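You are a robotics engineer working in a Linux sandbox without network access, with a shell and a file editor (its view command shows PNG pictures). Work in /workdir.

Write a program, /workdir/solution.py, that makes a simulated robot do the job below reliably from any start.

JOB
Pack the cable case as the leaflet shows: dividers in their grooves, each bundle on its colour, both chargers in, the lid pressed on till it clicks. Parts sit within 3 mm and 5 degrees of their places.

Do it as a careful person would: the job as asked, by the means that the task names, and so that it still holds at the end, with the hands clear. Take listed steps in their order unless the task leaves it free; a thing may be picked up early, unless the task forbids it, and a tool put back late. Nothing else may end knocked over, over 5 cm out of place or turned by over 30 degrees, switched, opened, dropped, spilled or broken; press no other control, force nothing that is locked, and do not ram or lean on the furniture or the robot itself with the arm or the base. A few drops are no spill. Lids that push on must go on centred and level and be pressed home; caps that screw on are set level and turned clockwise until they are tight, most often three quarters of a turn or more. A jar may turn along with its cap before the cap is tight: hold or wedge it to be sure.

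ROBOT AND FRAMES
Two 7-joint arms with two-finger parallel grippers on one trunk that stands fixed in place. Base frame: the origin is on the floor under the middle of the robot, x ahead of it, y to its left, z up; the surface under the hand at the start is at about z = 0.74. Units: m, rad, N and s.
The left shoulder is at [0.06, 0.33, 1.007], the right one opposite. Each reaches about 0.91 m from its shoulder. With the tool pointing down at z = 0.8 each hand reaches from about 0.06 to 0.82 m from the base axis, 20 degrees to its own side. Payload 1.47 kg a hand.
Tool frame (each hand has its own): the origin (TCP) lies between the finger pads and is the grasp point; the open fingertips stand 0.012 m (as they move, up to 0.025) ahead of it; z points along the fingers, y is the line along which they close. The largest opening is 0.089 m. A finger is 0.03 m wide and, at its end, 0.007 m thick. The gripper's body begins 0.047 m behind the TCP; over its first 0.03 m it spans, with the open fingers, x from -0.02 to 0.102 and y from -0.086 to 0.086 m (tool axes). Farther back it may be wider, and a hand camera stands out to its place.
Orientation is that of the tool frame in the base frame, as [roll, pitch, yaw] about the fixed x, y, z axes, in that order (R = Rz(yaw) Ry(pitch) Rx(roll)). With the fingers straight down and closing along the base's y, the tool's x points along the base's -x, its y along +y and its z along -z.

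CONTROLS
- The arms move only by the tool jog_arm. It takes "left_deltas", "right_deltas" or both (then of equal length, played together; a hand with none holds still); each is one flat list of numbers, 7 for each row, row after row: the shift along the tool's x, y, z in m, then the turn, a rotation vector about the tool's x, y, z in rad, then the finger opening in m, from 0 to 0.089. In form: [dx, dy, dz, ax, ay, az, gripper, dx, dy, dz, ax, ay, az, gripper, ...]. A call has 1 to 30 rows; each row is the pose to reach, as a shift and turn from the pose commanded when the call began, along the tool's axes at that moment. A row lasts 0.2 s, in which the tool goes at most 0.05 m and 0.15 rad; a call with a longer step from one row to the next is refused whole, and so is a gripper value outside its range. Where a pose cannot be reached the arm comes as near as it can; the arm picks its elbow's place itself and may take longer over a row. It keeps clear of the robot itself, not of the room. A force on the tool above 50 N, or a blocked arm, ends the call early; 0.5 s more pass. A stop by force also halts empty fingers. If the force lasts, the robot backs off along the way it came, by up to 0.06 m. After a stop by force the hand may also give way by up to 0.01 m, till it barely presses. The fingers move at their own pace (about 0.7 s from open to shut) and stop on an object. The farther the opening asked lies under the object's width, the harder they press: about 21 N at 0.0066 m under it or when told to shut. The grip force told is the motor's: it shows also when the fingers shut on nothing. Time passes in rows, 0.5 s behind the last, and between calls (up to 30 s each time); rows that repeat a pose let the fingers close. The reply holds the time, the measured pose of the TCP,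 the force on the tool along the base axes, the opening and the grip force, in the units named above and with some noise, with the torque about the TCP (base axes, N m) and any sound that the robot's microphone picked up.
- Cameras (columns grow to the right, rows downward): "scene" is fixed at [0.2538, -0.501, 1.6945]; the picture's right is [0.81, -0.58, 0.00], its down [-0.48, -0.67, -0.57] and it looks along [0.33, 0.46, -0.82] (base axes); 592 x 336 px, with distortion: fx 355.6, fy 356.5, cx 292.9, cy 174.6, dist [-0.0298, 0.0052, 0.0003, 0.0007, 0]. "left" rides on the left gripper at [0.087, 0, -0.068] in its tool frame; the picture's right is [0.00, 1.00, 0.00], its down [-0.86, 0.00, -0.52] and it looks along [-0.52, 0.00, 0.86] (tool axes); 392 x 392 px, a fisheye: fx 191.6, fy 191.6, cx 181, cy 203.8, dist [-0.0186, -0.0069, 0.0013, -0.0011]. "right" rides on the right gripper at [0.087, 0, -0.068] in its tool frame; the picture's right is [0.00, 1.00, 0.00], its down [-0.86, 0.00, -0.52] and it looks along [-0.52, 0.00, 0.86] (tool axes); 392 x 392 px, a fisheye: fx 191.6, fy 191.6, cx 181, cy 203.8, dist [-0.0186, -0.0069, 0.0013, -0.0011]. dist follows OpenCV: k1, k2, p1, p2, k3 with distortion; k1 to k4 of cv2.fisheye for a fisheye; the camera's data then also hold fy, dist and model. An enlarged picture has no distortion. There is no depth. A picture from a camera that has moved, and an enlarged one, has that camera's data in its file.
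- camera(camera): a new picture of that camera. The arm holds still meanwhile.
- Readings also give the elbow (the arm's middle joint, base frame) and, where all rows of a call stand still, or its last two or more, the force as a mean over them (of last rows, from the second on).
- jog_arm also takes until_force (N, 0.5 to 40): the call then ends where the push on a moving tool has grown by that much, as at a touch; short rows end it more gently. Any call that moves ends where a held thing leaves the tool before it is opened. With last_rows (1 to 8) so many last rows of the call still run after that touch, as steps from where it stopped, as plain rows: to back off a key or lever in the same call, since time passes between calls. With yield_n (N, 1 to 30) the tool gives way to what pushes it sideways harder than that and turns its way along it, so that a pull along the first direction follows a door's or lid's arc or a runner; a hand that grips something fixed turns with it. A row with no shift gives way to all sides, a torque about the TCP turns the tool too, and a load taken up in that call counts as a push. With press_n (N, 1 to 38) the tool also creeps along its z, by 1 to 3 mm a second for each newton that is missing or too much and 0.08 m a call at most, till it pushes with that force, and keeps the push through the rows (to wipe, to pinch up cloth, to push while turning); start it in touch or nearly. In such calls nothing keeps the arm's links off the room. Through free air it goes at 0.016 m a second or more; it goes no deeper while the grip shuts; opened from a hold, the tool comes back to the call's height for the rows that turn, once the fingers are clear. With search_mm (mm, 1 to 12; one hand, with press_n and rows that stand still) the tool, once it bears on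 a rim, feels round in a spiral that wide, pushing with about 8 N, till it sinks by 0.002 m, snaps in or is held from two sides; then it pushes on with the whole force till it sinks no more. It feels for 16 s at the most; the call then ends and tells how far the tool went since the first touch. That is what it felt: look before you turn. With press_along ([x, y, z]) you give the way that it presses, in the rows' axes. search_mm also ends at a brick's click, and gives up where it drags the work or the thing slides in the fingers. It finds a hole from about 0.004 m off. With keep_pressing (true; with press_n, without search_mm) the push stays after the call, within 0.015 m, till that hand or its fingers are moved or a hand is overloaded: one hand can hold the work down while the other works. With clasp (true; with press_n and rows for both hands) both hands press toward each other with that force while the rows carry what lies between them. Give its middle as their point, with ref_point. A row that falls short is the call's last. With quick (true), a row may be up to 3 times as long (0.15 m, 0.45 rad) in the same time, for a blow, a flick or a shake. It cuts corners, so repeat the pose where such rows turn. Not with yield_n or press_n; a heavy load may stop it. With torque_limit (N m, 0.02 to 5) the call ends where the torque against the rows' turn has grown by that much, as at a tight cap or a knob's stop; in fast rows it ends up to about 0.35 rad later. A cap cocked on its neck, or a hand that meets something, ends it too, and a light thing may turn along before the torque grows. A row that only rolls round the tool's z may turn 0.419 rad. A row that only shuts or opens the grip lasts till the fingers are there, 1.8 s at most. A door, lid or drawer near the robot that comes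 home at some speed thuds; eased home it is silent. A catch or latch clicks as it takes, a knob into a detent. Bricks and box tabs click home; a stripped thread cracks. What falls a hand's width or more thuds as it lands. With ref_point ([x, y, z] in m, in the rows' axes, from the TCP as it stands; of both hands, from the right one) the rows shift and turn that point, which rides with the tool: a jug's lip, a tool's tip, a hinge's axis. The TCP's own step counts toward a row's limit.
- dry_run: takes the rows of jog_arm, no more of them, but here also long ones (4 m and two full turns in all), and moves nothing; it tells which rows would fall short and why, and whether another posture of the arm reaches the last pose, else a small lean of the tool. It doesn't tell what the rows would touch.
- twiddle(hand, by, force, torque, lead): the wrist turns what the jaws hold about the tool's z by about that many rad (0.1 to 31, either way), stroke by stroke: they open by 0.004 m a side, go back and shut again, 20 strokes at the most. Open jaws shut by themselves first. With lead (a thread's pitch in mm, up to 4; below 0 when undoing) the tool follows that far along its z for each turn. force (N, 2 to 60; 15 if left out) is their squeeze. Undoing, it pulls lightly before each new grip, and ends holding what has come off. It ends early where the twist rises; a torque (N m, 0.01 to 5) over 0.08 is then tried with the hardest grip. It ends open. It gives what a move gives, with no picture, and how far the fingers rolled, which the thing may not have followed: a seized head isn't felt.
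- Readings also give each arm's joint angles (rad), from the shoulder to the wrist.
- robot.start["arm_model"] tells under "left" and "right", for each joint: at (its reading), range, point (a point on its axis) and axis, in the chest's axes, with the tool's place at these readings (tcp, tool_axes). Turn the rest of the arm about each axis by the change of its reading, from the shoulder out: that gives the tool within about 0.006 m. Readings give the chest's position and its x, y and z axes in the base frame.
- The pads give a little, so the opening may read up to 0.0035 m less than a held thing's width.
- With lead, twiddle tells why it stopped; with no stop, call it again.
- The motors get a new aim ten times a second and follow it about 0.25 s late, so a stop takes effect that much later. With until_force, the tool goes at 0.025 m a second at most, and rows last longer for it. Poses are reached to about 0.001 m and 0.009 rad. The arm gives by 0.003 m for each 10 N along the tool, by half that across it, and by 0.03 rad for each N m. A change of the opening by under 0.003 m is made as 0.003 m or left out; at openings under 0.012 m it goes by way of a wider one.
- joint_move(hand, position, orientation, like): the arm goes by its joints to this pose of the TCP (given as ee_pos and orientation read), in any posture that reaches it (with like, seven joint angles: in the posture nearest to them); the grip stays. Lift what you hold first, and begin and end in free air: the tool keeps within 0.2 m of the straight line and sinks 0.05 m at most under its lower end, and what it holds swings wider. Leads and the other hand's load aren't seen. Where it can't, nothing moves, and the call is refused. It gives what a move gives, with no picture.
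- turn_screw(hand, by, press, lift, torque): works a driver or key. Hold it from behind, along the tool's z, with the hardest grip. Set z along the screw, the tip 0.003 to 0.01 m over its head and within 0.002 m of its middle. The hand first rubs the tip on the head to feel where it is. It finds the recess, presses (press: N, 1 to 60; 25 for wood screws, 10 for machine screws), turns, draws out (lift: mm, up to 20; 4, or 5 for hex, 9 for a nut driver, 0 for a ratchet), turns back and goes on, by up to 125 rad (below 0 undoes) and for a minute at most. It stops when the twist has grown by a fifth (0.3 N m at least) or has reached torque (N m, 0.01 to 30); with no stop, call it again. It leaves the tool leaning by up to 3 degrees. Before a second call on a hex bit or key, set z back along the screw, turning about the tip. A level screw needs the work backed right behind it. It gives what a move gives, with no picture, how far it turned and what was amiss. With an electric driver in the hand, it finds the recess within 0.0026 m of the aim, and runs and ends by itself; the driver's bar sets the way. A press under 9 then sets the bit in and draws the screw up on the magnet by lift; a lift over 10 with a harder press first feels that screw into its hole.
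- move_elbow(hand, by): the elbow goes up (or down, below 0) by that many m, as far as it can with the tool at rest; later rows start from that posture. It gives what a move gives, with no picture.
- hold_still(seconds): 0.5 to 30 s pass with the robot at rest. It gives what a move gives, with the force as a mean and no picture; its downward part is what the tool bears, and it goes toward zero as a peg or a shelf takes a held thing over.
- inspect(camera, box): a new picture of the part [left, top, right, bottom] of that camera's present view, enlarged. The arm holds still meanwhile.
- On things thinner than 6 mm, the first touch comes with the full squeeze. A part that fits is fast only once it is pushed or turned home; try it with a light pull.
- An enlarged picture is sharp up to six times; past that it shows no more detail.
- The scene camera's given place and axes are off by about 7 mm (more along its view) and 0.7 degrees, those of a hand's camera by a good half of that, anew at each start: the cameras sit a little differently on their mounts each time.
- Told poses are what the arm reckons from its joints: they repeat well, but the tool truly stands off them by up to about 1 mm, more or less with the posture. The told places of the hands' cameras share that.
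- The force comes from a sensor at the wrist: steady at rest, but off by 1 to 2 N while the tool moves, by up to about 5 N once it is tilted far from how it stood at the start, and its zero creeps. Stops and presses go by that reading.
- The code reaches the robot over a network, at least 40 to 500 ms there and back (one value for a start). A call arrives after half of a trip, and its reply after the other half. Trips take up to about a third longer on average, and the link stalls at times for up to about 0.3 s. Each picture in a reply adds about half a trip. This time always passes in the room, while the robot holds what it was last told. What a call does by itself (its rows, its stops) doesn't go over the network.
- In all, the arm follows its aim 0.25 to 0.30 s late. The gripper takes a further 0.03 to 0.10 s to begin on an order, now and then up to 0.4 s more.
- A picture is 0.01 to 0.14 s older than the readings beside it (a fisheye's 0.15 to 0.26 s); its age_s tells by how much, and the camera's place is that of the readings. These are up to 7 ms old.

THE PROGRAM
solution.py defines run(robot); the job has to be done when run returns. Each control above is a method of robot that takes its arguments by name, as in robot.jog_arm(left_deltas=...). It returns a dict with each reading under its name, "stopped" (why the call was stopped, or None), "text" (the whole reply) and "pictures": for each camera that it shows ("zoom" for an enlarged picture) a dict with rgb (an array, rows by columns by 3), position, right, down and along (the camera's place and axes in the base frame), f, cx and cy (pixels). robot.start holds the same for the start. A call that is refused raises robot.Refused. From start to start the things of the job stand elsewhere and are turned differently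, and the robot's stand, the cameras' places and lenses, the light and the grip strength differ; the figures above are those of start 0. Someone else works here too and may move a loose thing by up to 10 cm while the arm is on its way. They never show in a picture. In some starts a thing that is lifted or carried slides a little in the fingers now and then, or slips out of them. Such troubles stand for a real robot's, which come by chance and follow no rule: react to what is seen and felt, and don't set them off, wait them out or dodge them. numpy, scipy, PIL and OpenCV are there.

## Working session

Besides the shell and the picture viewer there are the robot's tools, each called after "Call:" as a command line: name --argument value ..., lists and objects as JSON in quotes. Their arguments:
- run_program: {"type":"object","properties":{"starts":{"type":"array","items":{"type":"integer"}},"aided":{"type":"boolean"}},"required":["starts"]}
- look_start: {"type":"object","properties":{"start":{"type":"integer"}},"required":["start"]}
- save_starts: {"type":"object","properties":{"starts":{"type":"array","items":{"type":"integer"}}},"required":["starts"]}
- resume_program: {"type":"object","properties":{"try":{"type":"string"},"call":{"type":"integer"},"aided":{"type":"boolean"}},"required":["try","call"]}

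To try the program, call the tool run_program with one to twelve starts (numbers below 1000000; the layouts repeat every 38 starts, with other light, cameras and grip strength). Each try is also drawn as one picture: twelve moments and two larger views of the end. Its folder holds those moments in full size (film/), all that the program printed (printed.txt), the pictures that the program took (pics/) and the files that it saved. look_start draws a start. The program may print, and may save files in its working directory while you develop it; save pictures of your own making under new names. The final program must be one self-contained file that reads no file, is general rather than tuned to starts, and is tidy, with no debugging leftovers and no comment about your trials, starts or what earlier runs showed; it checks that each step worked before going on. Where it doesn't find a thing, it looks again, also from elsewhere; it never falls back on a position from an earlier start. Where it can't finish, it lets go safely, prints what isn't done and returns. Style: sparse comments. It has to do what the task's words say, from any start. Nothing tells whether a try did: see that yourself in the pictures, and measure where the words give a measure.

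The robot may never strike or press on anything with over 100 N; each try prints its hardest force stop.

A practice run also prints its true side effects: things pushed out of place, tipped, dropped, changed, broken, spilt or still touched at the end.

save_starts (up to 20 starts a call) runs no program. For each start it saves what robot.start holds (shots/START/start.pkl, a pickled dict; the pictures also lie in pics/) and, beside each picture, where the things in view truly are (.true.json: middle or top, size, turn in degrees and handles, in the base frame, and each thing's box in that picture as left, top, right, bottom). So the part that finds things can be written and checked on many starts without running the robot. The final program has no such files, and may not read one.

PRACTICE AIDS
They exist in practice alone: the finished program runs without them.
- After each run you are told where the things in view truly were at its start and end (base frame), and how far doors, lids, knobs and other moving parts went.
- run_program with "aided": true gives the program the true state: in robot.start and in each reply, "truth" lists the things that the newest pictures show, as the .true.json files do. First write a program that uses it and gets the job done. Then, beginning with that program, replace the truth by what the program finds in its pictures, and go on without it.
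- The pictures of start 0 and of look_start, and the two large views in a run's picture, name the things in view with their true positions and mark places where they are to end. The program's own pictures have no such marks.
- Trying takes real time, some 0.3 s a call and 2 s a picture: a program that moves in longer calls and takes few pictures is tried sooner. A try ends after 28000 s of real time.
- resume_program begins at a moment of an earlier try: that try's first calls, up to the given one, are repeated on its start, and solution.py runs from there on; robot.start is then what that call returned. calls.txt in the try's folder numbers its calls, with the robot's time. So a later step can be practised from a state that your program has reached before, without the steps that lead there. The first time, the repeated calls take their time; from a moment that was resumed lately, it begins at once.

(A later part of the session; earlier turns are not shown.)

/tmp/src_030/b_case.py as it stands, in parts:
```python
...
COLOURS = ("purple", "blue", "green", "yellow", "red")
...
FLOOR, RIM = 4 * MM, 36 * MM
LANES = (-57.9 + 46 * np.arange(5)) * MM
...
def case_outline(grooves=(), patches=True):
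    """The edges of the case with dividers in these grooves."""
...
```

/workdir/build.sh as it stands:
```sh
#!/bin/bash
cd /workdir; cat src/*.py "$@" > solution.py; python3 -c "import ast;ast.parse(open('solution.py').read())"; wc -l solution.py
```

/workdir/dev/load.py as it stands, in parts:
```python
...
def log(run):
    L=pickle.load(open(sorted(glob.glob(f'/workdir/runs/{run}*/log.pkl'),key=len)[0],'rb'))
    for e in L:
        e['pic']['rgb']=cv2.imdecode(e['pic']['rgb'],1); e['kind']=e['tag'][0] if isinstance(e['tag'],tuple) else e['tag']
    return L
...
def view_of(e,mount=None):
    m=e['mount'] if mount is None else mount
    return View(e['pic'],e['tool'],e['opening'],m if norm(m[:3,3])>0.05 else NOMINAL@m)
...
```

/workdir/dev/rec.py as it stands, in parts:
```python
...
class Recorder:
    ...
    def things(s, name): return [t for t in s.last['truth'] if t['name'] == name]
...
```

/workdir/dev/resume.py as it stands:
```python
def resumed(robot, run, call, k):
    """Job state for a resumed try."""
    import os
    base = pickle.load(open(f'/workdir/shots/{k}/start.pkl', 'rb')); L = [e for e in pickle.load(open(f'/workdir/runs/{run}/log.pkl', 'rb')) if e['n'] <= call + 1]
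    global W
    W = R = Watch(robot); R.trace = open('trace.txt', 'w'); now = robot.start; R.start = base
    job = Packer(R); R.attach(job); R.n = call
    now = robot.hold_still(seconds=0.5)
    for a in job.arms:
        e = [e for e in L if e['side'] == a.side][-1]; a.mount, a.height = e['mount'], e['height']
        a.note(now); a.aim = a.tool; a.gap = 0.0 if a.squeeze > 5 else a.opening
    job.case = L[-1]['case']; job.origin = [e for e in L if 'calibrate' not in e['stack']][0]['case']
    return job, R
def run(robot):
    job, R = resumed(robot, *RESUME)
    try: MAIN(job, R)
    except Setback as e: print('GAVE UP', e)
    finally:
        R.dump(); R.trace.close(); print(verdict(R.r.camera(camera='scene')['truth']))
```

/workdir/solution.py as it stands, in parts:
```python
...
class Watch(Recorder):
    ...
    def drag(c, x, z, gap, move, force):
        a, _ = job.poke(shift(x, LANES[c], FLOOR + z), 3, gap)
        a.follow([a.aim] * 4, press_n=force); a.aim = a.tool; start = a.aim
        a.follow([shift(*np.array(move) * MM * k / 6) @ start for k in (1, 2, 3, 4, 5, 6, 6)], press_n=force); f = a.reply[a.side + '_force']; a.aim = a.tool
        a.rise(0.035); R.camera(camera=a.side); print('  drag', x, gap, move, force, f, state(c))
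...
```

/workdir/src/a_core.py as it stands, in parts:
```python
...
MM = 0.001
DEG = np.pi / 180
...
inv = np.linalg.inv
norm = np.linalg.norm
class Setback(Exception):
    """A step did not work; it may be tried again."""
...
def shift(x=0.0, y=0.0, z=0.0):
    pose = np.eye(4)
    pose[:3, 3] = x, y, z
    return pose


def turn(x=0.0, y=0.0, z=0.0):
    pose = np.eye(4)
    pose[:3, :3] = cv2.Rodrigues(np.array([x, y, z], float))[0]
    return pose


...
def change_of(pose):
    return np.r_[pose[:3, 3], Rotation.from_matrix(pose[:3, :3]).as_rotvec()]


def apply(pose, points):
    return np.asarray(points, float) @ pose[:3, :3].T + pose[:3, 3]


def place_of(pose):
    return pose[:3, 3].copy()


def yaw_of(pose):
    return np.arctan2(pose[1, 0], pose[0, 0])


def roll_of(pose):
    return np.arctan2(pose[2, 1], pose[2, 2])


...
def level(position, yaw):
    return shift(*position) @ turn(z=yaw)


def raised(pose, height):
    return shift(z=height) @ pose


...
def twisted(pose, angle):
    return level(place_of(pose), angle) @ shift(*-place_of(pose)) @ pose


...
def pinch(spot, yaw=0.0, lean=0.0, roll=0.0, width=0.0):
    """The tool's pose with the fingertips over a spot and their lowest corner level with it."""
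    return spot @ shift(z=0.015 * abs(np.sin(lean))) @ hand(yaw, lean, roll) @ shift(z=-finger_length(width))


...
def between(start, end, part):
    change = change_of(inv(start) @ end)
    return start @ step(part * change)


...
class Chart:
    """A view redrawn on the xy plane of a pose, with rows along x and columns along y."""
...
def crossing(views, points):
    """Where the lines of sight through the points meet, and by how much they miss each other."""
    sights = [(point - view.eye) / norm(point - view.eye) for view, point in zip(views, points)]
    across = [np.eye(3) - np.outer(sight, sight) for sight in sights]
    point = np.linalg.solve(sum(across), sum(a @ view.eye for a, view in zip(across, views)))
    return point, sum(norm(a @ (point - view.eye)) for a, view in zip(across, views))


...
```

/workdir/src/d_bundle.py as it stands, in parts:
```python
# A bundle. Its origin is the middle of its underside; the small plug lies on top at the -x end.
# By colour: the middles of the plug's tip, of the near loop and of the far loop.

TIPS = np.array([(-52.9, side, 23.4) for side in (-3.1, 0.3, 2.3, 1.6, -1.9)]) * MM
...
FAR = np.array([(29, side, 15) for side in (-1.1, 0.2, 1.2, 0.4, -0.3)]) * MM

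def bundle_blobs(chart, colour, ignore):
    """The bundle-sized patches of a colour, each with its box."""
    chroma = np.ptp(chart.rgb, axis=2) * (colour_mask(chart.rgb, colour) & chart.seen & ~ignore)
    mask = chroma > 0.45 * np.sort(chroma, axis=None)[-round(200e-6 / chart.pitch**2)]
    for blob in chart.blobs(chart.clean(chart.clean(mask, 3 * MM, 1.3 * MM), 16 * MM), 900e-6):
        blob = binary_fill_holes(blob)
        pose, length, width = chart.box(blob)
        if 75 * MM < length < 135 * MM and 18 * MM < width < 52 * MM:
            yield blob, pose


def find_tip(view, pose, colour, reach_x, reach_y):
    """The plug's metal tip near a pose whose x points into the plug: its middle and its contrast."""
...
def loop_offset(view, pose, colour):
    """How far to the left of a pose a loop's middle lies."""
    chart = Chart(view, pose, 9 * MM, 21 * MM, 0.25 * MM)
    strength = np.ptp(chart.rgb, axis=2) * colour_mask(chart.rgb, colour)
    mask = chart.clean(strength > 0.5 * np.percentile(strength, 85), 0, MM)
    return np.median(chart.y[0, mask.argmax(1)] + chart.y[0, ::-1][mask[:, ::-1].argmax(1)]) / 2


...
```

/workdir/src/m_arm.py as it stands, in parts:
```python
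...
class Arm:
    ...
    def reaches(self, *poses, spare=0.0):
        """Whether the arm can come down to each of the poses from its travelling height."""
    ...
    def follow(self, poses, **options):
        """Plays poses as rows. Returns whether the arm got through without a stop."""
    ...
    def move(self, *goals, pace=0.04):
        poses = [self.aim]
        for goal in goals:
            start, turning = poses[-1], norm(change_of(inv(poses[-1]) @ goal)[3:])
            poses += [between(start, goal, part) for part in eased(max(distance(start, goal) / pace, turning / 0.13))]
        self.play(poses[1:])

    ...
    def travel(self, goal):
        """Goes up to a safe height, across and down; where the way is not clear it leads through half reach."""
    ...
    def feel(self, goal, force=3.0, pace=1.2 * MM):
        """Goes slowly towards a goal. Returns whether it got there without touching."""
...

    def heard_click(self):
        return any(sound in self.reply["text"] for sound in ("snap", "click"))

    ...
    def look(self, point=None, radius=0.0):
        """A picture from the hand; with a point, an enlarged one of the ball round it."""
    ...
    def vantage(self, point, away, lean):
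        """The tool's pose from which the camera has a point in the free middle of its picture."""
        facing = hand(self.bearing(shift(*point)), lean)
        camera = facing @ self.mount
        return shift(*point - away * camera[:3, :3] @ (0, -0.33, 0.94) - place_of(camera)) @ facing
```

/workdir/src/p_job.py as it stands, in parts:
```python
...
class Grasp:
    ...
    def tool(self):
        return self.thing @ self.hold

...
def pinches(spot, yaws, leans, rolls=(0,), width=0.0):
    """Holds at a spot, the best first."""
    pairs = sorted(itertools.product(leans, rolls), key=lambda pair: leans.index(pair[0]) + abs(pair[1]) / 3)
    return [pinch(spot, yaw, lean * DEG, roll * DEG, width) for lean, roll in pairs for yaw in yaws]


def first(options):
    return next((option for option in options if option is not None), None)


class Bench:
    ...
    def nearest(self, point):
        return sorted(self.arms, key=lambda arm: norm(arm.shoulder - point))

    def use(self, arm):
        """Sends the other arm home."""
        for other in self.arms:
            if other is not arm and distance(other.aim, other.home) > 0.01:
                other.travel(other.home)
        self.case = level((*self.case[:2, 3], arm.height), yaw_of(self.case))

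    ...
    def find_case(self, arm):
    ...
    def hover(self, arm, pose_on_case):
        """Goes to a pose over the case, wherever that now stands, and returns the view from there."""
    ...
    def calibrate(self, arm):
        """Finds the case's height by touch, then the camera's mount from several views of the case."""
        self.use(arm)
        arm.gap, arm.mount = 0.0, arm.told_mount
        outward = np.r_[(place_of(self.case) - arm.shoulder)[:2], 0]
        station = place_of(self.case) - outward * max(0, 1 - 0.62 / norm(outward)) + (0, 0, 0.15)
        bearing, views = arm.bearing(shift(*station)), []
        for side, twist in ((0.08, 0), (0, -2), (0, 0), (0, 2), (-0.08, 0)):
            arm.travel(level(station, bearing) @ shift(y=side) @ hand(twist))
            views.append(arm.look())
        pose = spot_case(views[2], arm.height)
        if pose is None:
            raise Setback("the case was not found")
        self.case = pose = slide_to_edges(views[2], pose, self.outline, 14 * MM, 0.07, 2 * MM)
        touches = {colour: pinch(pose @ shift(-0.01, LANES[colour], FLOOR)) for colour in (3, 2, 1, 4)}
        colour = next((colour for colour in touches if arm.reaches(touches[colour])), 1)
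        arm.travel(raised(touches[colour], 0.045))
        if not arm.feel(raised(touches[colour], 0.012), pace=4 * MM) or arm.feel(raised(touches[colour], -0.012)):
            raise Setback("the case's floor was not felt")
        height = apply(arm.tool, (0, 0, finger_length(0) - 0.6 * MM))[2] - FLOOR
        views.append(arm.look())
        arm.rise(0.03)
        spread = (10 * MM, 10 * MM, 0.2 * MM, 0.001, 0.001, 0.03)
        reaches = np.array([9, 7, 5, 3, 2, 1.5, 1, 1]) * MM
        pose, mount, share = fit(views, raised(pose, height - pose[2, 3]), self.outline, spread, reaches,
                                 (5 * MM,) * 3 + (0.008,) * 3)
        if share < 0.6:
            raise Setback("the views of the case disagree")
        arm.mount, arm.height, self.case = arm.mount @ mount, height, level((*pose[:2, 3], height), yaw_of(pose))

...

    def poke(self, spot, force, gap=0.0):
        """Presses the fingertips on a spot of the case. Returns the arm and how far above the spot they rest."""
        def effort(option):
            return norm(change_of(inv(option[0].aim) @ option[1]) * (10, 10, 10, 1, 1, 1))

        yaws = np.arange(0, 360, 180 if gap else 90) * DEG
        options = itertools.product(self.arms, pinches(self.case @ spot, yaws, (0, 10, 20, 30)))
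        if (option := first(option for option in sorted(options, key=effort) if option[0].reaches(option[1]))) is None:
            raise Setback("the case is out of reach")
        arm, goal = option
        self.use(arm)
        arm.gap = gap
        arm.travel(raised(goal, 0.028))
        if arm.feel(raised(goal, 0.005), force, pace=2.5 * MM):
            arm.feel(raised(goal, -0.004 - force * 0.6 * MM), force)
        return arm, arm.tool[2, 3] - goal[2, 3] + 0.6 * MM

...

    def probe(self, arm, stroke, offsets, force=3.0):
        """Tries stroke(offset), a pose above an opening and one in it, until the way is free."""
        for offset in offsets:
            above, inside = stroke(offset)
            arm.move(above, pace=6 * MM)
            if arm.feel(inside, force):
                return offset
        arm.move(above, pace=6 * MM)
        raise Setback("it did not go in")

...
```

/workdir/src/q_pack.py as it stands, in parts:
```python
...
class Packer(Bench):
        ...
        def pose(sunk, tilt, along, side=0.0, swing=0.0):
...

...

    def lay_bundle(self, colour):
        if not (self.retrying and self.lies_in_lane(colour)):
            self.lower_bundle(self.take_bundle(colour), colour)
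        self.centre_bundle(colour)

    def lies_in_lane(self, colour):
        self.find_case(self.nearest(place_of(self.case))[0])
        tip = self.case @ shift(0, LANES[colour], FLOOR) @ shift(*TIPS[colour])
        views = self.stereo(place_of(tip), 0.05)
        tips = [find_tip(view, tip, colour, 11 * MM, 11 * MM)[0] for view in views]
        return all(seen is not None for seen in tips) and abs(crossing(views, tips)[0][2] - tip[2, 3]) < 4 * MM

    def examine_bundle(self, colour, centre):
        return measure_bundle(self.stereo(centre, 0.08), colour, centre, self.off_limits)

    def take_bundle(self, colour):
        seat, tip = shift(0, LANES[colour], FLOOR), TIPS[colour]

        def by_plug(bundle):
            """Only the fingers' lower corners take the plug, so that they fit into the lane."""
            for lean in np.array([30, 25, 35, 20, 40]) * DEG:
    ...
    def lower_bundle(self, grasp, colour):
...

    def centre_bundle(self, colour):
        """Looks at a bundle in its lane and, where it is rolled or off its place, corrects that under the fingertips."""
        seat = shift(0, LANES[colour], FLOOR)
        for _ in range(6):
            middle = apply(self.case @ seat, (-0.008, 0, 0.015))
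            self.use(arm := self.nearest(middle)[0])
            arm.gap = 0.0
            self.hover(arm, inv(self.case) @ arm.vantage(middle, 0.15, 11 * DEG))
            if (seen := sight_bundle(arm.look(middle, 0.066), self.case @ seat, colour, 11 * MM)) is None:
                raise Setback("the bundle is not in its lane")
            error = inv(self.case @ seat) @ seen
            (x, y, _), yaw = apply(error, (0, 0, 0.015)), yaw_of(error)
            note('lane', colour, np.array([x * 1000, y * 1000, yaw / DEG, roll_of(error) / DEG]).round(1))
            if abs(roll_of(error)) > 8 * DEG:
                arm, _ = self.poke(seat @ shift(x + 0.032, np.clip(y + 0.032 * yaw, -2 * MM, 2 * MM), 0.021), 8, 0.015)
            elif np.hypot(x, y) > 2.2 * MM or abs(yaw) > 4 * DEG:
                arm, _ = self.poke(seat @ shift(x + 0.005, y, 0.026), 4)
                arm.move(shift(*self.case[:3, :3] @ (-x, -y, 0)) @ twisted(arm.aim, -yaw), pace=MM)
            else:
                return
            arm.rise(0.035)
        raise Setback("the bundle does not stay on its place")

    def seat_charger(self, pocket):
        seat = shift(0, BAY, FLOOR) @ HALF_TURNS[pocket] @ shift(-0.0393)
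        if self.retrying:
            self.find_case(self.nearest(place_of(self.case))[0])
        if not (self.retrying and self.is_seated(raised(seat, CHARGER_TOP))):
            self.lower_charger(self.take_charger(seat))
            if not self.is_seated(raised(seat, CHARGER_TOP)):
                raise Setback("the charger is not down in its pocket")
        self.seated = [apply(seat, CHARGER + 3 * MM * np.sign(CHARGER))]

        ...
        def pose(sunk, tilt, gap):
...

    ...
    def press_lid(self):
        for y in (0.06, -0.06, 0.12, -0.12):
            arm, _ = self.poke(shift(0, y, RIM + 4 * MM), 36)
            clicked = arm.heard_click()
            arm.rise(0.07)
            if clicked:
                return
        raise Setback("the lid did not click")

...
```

Call:
resume_program --try "031_start3" --call 382 --aided true

```text
start 3: the program ran to its end; ended at 861 s after 234 calls; force stops 0; side effects: none; picture: runs/034_start3/film.png
truly, at the start (base frame, m): case divider middle [0.51, -0.34, 0.766], turned -90.0 degrees; case divider middle [0.546, -0.34, 0.766], turned -90.0 degrees; case divider middle [0.582, -0.34, 0.766], turned -90.0 degrees; case divider middle [0.618, -0.34, 0.766], turned -90.0 degrees; cable bundle middle [0.716, 0.221, 0.761], turned 3.0 degrees; cable bundle middle [0.705, 0.29, 0.761], turned -2.0 degrees; cable bundle middle [0.601, 0.319, 0.757], turned 73.0 degrees; cable bundle middle [0.523, 0.162, 0.761], turned 151.0 degrees; cable bundle middle [0.684, 0.152, 0.761], turned -4.0 degrees; travel charger middle [0.668, -0.272, 0.759], turned -103.0 degrees; travel charger middle [0.688, -0.403, 0.759], turned -94.0 degrees; case lid middle [0.718, -0.06, 0.762], turned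 -90.0 degrees; cable case middle [0.544, -0.06, 0.766], turned -90.0 degrees; green work board middle [0.628, -0.06, 0.75], turned -90.0 degrees
truly, at the end (base frame, m): case divider middle [0.549, -0.004, 0.767], turned 179.0 degrees; case divider middle [0.55, 0.042, 0.767], turned 180.0 degrees; case divider middle [0.549, -0.05, 0.767], turned 179.0 degrees; case divider middle [0.549, -0.096, 0.767], turned 179.0 degrees; cable bundle middle [0.55, 0.067, 0.765], turned 1.0 degrees; cable bundle middle [0.554, 0.016, 0.765], turned -1.0 degrees; cable bundle middle [0.553, -0.02, 0.765], turned -4.0 degrees; cable bundle middle [0.552, -0.074, 0.765], turned 0.0 degrees; cable bundle middle [0.552, -0.117, 0.765], turned -3.0 degrees; travel charger middle [0.668, -0.272, 0.759], turned -103.0 degrees; travel charger middle [0.688, -0.403, 0.759], turned -94.0 degrees; case lid middle [0.718, -0.06, 0.762], turned -90.0 degrees; cable case middle [0.549, -0.061, 0.766], turned -91.0 degrees; green work board middle [0.628, -0.06, 0.75], turned -90.0 degrees; cable case leaflet middle [0.914, 0.185, 0.873], turned -90.0 degrees
green [-1. -1. -1.] y0 t16
[-1.  1.  0.] y-3 t0
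  drag 0.005 0 (3, 0, 0) 4 [-1.4, 0.0, 3.7] [1. 2. 0.] y-3 t0
  drag 0.005 0 (0, 3, 0) 4 [-0.8, -0.4, 3.0] [ 3.  5. -1.] y-5 t16
  drag 0.022 0.012 (0, -3, 0) 4 [-0.9, 1.4, 4.0] [4. 7. 0.] y-4 t6
[4. 7. 0.] y-4 t6
purple [-1.  0.  0.] y-3 t0
  drag 0.005 0 (3, 0, 0) 4 [-1.6, 0.4, 3.5] [2. 0. 0.] y-3 t0
  drag 0.005 0 (0, 3, 0) 4 [-0.9, -1.0, 4.2] [3. 2. 0.] y-3 t0
  drag 0.022 0.012 (0, -3, 0) 4 [-1.0, 2.1, 3.3] [3. 0. 0.] y-3 t0
[3. 0. 0.] y-3 t0
blue [-1. -2.  0.] y0 t0
  drag 0.005 0 (3, 0, 0) 4 [-1.8, -0.2, 3.6] [ 3. -1.  0.] y0 t0
  drag 0.005 0 (0, 3, 0) 4 [-1.8, -0.6, 4.7] [3. 0. 0.] y0 t0
  drag 0.022 0.012 (0, -3, 0) 4 [-0.3, 1.1, 3.2] [ 3. -3.  0.] y0 t0
[ 3. -3.  0.] y0 t0
yellow [ 0. -2.  0.] y0 t0
  drag 0.005 0 (3, 0, 0) 4 [-1.5, 0.7, 3.1] [ 3. -2.  0.] y0 t0
  drag 0.005 0 (0, 3, 0) 4 [-1.1, -0.6, 4.6] [ 3. -2.  0.] y-1 t0
  drag 0.022 0.012 (0, -3, 0) 4 [-1.0, 1.3, 4.0] [ 4. -6.  0.] y-1 t0
[ 4. -6.  0.] y-1 t0
red [ 0. -3.  0.] y-2 t0
[ 0. -1.  0.] y1 t12
9: bun(-1,2,0,2,t12)!! bun(4,-3,0,0,t0)!! bun(3,7,0,-3,t5)!! bun(3,-1,0,1,t0)!! bun(4,2,0,-2,t0)!!
```

```bash
cd /workdir && cat > /tmp/t30.py <<'E'
exec(open('/workdir/dev/load.py').read())
L=[e for e in log('034_start3') if e['kind']=='pair']
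def height(views,pose,hx,hy):
    zs=np.arange(8,30,0.5)*MM; sc=[]
    for z in zs:
        a,b=(np.log(Chart(v,pose@shift(z=z),hx,hy,0.4*MM).rgb.sum(2)+30) for v in views)
        a,b=(im-cv2.GaussianBlur(im,(0,0),6) for im in (a,b))
        sc.append((a*b).sum()/np.sqrt((a*a).sum()*(b*b).sum()))
    k=int(np.clip(np.argmax(sc),1,len(zs)-2)); f=0.5*(sc[k-1]-sc[k+1])/(sc[k-1]-2*sc[k]+sc[k+1])
    return round(zs[k]*1000+0.5*f,1),round(float(sc[k]),2)
for i in range(0,len(L),3):
    e=L[i]; c=e['tag'][1]; V=[view_of(x) for x in L[i:i+3]]
    p=apply(e['case'],(0,LANES[c],0.017)); t=min([t for t in e['truth'] if t['name']=='cable bundle'],key=lambda t:norm(p-t['centre']))
    P=level((*t['centre'][:2],0.752),np.radians(t['yaw']))
    print(COLOURS[c],t['tilt'],*[[height(vs,P@shift(0.028,s*0.009),0.014,0.007) for s in (1,-1)] for vs in (V[:2],)], 'A',height(V[:2],P@shift(0.027,0),0.008,0.004),'near',[height(V[:2],P@shift(-0.02,s*0.009),0.01,0.007) for s in (1,-1)])
E
python3 /tmp/t30.py
```

```text
green 16 [(np.float64(20.2), 0.41), (np.float64(17.1), 0.64)] A (np.float64(14.2), 0.63) near [(np.float64(19.7), 0.79), (np.float64(14.4), 0.54)]
green 0 [(np.float64(17.4), 0.5), (np.float64(20.5), 0.61)] A (np.float64(25.4), 0.41) near [(np.float64(19.5), 0.74), (np.float64(20.7), 0.33)]
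green 6 [(np.float64(20.2), 0.6), (np.float64(20.5), 0.63)] A (np.float64(15.3), 0.4) near [(np.float64(20.1), 0.74), (np.float64(11.1), 0.25)]
purple 0 [(np.float64(21.6), 0.57), (np.float64(16.6), 0.71)] A (np.float64(15.8), 0.67) near [(np.float64(20.7), 0.7), (np.float64(20.3), 0.76)]
purple 0 [(np.float64(21.7), 0.54), (np.float64(16.3), 0.74)] A (np.float64(16.0), 0.57) near [(np.float64(20.5), 0.71), (np.float64(20.4), 0.74)]
blue 0 [(np.float64(22.1), 0.59), (np.float64(16.3), 0.73)] A (np.float64(15.9), 0.6) near [(np.float64(22.3), 0.81), (np.float64(18.5), 0.55)]
blue 0 [(np.float64(22.9), 0.63), (np.float64(17.0), 0.78)] A (np.float64(16.4), 0.68) near [(np.float64(23.0), 0.8), (np.float64(18.8), 0.57)]
yellow 0 [(np.float64(20.2), 0.65), (np.float64(17.2), 0.68)] A (np.float64(18.0), 0.51) near [(np.float64(19.3), 0.81), (np.float64(16.9), 0.67)]
yellow 0 [(np.float64(21.4), 0.63), (np.float64(18.5), 0.67)] A (np.float64(18.2), 0.61) near [(np.float64(20.3), 0.79), (np.float64(18.1), 0.67)]
red 0 [(np.float64(24.1), 0.58), (np.float64(18.8), 0.65)] A (np.float64(17.0), 0.42) near [(np.float64(21.5), 0.82), (np.float64(19.4), 0.36)]
red 12 [(np.float64(22.0), 0.72), (np.float64(22.9), 0.38)] A (np.float64(12.2), 0.28) near [(np.float64(19.5), 0.57), (np.float64(17.7), 0.71)]
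```

```bash
cd /workdir && python3 - <<'E'
p='src/d_bundle.py'; s=open(p).read()
s=s.replace('''# By colour: the middles of the plug's tip, of the near loop and of the far loop.
''','''# By colour: the middles of the plug's tip, of the near loop and of the far loop, and the heights
# of the far loop's left and right side.
''')
s=s.replace('''

def bundle_blobs(''','''STRANDS = np.array([(21.6, 16.4), (22.4, 16.6), (17.4, 20.5), (20.8, 17.8), (24.1, 18.8)]) * MM


def bundle_blobs(''',1)
s+='''

def strand_height(views, pose):
    """The height over a pose at which two views of a piece of cable agree best."""
    def likeness(height):
        one, other = (np.log(Chart(view, pose @ shift(z=height), 0.014, 0.007, 0.4 * MM).rgb.sum(2) + 30) for view in views)
        one, other = (image - cv2.GaussianBlur(image, (0, 0), 6) for image in (one, other))
        return (one * other).sum() / (norm(one) * norm(other))

    return max(np.arange(10, 30, 0.3) * MM, key=likeness)


def bundle_in_lane(views, seat, colour):
    """A bundle's pose in the frame of its seat, from two views across the lane, or None."""
    tips = [find_tip(view, seat @ shift(*TIPS[colour]), colour, 11 * MM, 11 * MM)[0] for view in views]
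    if any(tip is None for tip in tips):
        return None
    x, tip_side, rise = apply(inv(seat), crossing(views, tips)[0]) - TIPS[colour]
    far_side = np.mean([loop_offset(view, seat @ shift(x) @ shift(*FAR[colour]), colour) for view in views])
    left, right = (strand_height(views, seat @ shift(x + 0.028, FAR[colour, 1] + far_side + y)) for y in (0.009, -0.009))
    roll = np.arctan((left - right + np.diff(STRANDS[colour])[0]) / 0.024)
    yaw = (far_side - tip_side - 0.008 * roll) / 0.082
    return level((x, far_side - 0.029 * yaw, 0.015), yaw) @ turn(x=roll) @ shift(z=-0.015) if abs(rise) < 4 * MM else None
'''
open(p,'w').write(s)

p='src/m_arm.py'; s=open(p).read()
s=s.replace('''    def heard_click(self):''','''    def drag(self, goal, force):
        """Bears down on what is under the fingertips and takes it along."""
        self.follow([self.aim] * 4, press_n=force)
        start, goal = self.tool, raised(goal, self.tool[2, 3] - goal[2, 3])
        self.aim = start
        self.follow([between(start, goal, min(k / 8, 1)) for k in range(1, 10)], press_n=force)
        self.aim = self.tool

    def heard_click(self):''')
open(p,'w').write(s)

p='src/p_job.py'; s=open(p).read()
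a=s.index('    def poke('); b=s.index('    def probe(')
s=s[:a]+'''    def poke(self, poses, force, gap=0.0, beyond=4 * MM):
        """Brings the tool down on the case to the handiest of the poses. Returns the arm and how far above it rests."""
        def effort(option):
            return norm(change_of(inv(option[0].aim) @ option[1]) * (10, 10, 10, 1, 1, 1))

        options = sorted(itertools.product(self.arms, [self.case @ pose for pose in poses]), key=effort)
        if (option := first(option for option in options if option[0].reaches(option[1]))) is None:
            raise Setback("the case is out of reach")
        arm, goal = option
        self.use(arm)
        arm.gap = gap
        arm.travel(raised(goal, 0.028))
        if arm.feel(raised(goal, 0.005), force, pace=2.5 * MM):
            arm.feel(raised(goal, -beyond - force * 0.4 * MM), force)
        return arm, arm.tool[2, 3] - goal[2, 3] + 0.6 * MM

    def is_seated(self, top):
        """Presses on a part, to feel whether its top is where it should be."""
        arm, height = self.poke(touches(top), 7)
        arm.rise(0.035)
        note('poke', round(height * 1000, 1))
        return abs(height) < 2 * MM

'''+s[b:]
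s=s.replace('''def first(options):''','''def touches(spot):
    return pinches(spot, np.arange(4) * np.pi / 2, (0, 10, 20, 30))


def first(options):''')
s=s.replace('''        touches = {colour: pinch(pose @ shift(-0.01, LANES[colour], FLOOR)) for colour in (3, 2, 1, 4)}
        colour = next((colour for colour in touches if arm.reaches(touches[colour])), 1)
        arm.travel(raised(touches[colour], 0.045))
        if not arm.feel(raised(touches[colour], 0.012), pace=4 * MM) or arm.feel(raised(touches[colour], -0.012)):
''','''        floors = [pinch(pose @ shift(-0.01, LANES[colour], FLOOR)) for colour in (3, 2, 1, 4, 0)]
        floor = next(filter(arm.reaches, floors), floors[-1])
        arm.travel(raised(floor, 0.045))
        if not arm.feel(raised(floor, 0.012), pace=4 * MM) or arm.feel(raised(floor, -0.012)):
''')
open(p,'w').write(s)

p='src/q_pack.py'; s=open(p).read()
a=s.index('    def lay_bundle('); b=s.index('    def examine_bundle(')
s=s[:a]+'''    def lay_bundle(self, colour):
        if self.retrying:
            self.find_case(self.nearest(place_of(self.case))[0])
        if not self.retrying or self.examine_lane(colour) is None:
            self.lower_bundle(self.take_bundle(colour), colour)
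        self.centre_bundle(colour)

    def examine_lane(self, colour):
        seat, views = shift(0, LANES[colour], FLOOR), []
        middle = apply(seat, (-0.003, 0, 0.018))
        self.use(arm := self.nearest(apply(self.case, middle))[0])
        arm.gap = 0.0
        above = inv(self.case) @ arm.vantage(apply(self.case, middle), 0.15, 11 * DEG)
        self.hover(arm, shift(y=0.033) @ above)
        views.append(arm.look(apply(self.case, middle), 0.066))
        arm.move(self.case @ shift(y=-0.033) @ above)
        views.append(arm.look(apply(self.case, middle), 0.066))
        return bundle_in_lane(views, self.case @ seat, colour)

'''+s[b:]
a=s.index('    def centre_bundle'); b=s.index('    def seat_charger')
s=s[:a]+'''    def centre_bundle(self, colour):
        """Looks at a bundle in its lane and, where it is rolled or off its place, corrects that with the fingertips."""
        seat = shift(0, LANES[colour], FLOOR)
        for _ in range(7):
            if (error := self.examine_lane(colour)) is None:
                raise Setback("the bundle is not in its lane")
            middle, yaw, roll = apply(error, (0, 0, 0.015)) * (1, 1, 0), yaw_of(error), roll_of(error)
            loop = apply(error, FAR[colour])
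            note('lane', colour, np.r_[middle[:2] * 1000, yaw / DEG, roll / DEG].round(1))
            if abs(roll) > 7 * DEG:
                spot = shift(loop[0] + 0.013, np.clip(loop[1] + 0.009 * np.sign(roll), -0.007, 0.007),
                             STRANDS[colour, int(roll < 0)])
                arm, _ = self.poke(pinches(seat @ spot, (0,), (20, 30)), 4, beyond=0)
            elif norm(middle) > 2.2 * MM or abs(yaw) > 4 * DEG:
                spot = shift(loop[0] - 0.007, np.clip(loop[1], -3 * MM, 3 * MM), 0.023)
                arm, _ = self.poke(pinches(seat @ spot, (0, np.pi), (0, 8)), 3, gap=0.01)
                home = self.case @ seat @ turn(z=-yaw) @ shift(*-middle) @ inv(self.case @ seat)
                arm.drag(home @ arm.aim, 4)
            else:
                return
            arm.rise(0.035)
        raise Setback("the bundle does not stay on its place")

'''+s[b:]
s=s.replace("self.poke(shift(0, y, RIM + 4 * MM), 36)","self.poke(touches(shift(0, y, RIM + 4 * MM)), 36, beyond=0.012)")
open(p,'w').write(s)
E
cat > dev/x4.py <<'E'
RESUME = ('031_start3', 382, 3)
def MAIN(job, R):
    global note
    job.outline = case_outline(range(4), patches=False)
    def state(c):
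        p = apply(job.case, (0, LANES[c], 0.017)); t = min(R.things('cable bundle'), key=lambda t: norm(p - t['centre']))
        return f"{(apply(inv(job.case), t['centre']) * 1000 - (0, LANES[c] * 1000, 17)).round(1)[:2]} y{t['yaw'] - yaw_of(job.case) / DEG:.0f} t{t['tilt']}"
    def note(*a): print(*a, 'true', state(a[1]))
    for c in (2, 0, 1, 3, 4):
        try:
            job.centre_bundle(c)
            if c == 4: a, _ = job.poke(pinches(shift(-0.022, LANES[c], FLOOR + 0.021), (0,), (20,)), 8, 0.014)
            else:
                a, _ = job.poke(pinches(shift(0.022, LANES[c], FLOOR + 0.023), (0,), (0,)), 3, 0.01)
                a.drag(shift(*np.array([(-3, 3), (4, 0), (2, -4), (-2, -4)][c]) * MM) @ twisted(a.aim, (0, 5, 0, -4)[c] * DEG), 4)
            a.rise(0.035); print('disturbed')
            job.centre_bundle(c)
        except Setback as e: print(e)
E
./build.sh dev/rec.py dev/run.py dev/resume.py dev/x4.py
```

```text
1897 solution.py
```

Call:
resume_program --try "031_start3" --call 382 --aided true

```text
start 3: the program ran to its end; ended at 889 s after 254 calls; force stops 0; side effects: none; picture: runs/035_start3/film.png
truly, at the start (base frame, m): case divider middle [0.51, -0.34, 0.766], turned -90.0 degrees; case divider middle [0.546, -0.34, 0.766], turned -90.0 degrees; case divider middle [0.582, -0.34, 0.766], turned -90.0 degrees; case divider middle [0.618, -0.34, 0.766], turned -90.0 degrees; cable bundle middle [0.716, 0.221, 0.761], turned 3.0 degrees; cable bundle middle [0.705, 0.29, 0.761], turned -2.0 degrees; cable bundle middle [0.601, 0.319, 0.757], turned 73.0 degrees; cable bundle middle [0.523, 0.162, 0.761], turned 151.0 degrees; cable bundle middle [0.684, 0.152, 0.761], turned -4.0 degrees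; travel charger middle [0.668, -0.272, 0.759], turned -103.0 degrees; travel charger middle [0.688, -0.403, 0.759], turned -94.0 degrees; case lid middle [0.718, -0.06, 0.762], turned -90.0 degrees; cable case middle [0.544, -0.06, 0.766], turned -90.0 degrees; green work board middle [0.628, -0.06, 0.75], turned -90.0 degrees
truly, at the end (base frame, m): case divider middle [0.55, -0.002, 0.767], turned 180.0 degrees; case divider middle [0.55, 0.044, 0.767], turned 180.0 degrees; case divider middle [0.549, -0.047, 0.767], turned 179.0 degrees; case divider middle [0.55, -0.094, 0.767], turned 180.0 degrees; cable bundle middle [0.549, 0.066, 0.765], turned 0.0 degrees; cable bundle middle [0.549, 0.019, 0.765], turned -2.0 degrees; cable bundle middle [0.549, -0.023, 0.765], turned 0.0 degrees; cable bundle middle [0.549, -0.073, 0.765], turned -1.0 degrees; cable bundle middle [0.548, -0.117, 0.765], turned -2.0 degrees; travel charger middle [0.668, -0.272, 0.759], turned -103.0 degrees; travel charger middle [0.688, -0.403, 0.759], turned -94.0 degrees; case lid middle [0.718, -0.06, 0.762], turned -90.0 degrees; cable case middle [0.55, -0.059, 0.766], turned -90.0 degrees; green work board middle [0.628, -0.06, 0.75], turned -90.0 degrees; orange t-shirt middle [0.537, -0.585, 0.767], its own corners (two of the hem, then the upper outer ends) [[0.528, -0.624, 0.746], [0.546, -0.638, 0.745], [0.628, -0.592, 0.746], [0.458, -0.681, 0.745]], the middle of its top edge [0.488, -0.581, 0.745], 25% lying open; laundry basket middle [0.55, -0.592, 0.76], turned -90.0 degrees
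lane 2 [-1.2 -1.3  0.4 14.9] true [-1.6 -1.7] y0 t16
lane 2 [-0.3  3.6  0.3  1.7] true [-0.1  2.2] y0 t0
lane 2 [-1.5  1.6  0.2 -0.5] true [-1.2  0.2] y-1 t0
disturbed
lane 2 [-0.1  2.   0.8  0.2] true [-0.2  1.5] y0 t0
lane 0 [-1.1  1.  -1.6  0.5] true [-1.  -0.6] y-3 t0
disturbed
lane 0 [-4.5  0.3 -2.4  1.9] true [-4.5 -1.5] y-4 t0
lane 0 [-1.  -0.  -0.9 -1. ] true [-0.9 -1.5] y-2 t0
lane 1 [-1.   0.6  1.7 -2.4] true [-0.4 -1.4] y-0 t0
disturbed
lane 1 [ 2.  -0.9  2.6 -1.7] true [ 2.9 -2. ] y1 t0
lane 1 [-0.6 -2.2  2.1 -0.2] true [-0.2 -3.3] y-0 t0
lane 1 [-1.3 -1.6  0.7  1.2] true [-1.2 -3.5] y-1 t0
lane 3 [-0.3 -0.1  0.9 -4.3] true [ 0.5 -0.5] y1 t0
disturbed
lane 3 [-2.6 -1.5 -1.9 -1.4] true [-2.6 -3.3] y-3 t0
lane 3 [-1.  -1.4 -1.  -2.1] true [-0.8 -2.1] y-1 t0
lane 4 [-1.1  0.2 -0.2 -6.9] true [-0.4  0.3] y-1 t0
disturbed
lane 4 [ -1.3   1.5   2.9 -17.1] true [-0.1  0.8] y2 t13
lane 4 [ 0.4 -1.   4.5 -6.9] true [ 1.2 -2. ] y3 t0
lane 4 [-1.2  0.   1.8 -7.6] true [-0.9 -1.2] y-0 t0
lane 4 [-1.2 -0.7  1.3 -7.6] true [-0.9 -1. ] y1 t0
lane 4 [-1.4 -0.7  1.4 -6.9] true [-0.9 -1.2] y1 t0
9: bun(-1,-2,0,-2,t0) bun(-1,-2,0,-1,t0)
```

```bash
cd /workdir && sed -i 's/(20.8, 17.8), (24.1, 18.8)/(20.5, 18.1), (22.8, 19.6)/' src/d_bundle.py && ./build.sh dev/rec.py dev/run.py
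```

```text
1860 solution.py
```

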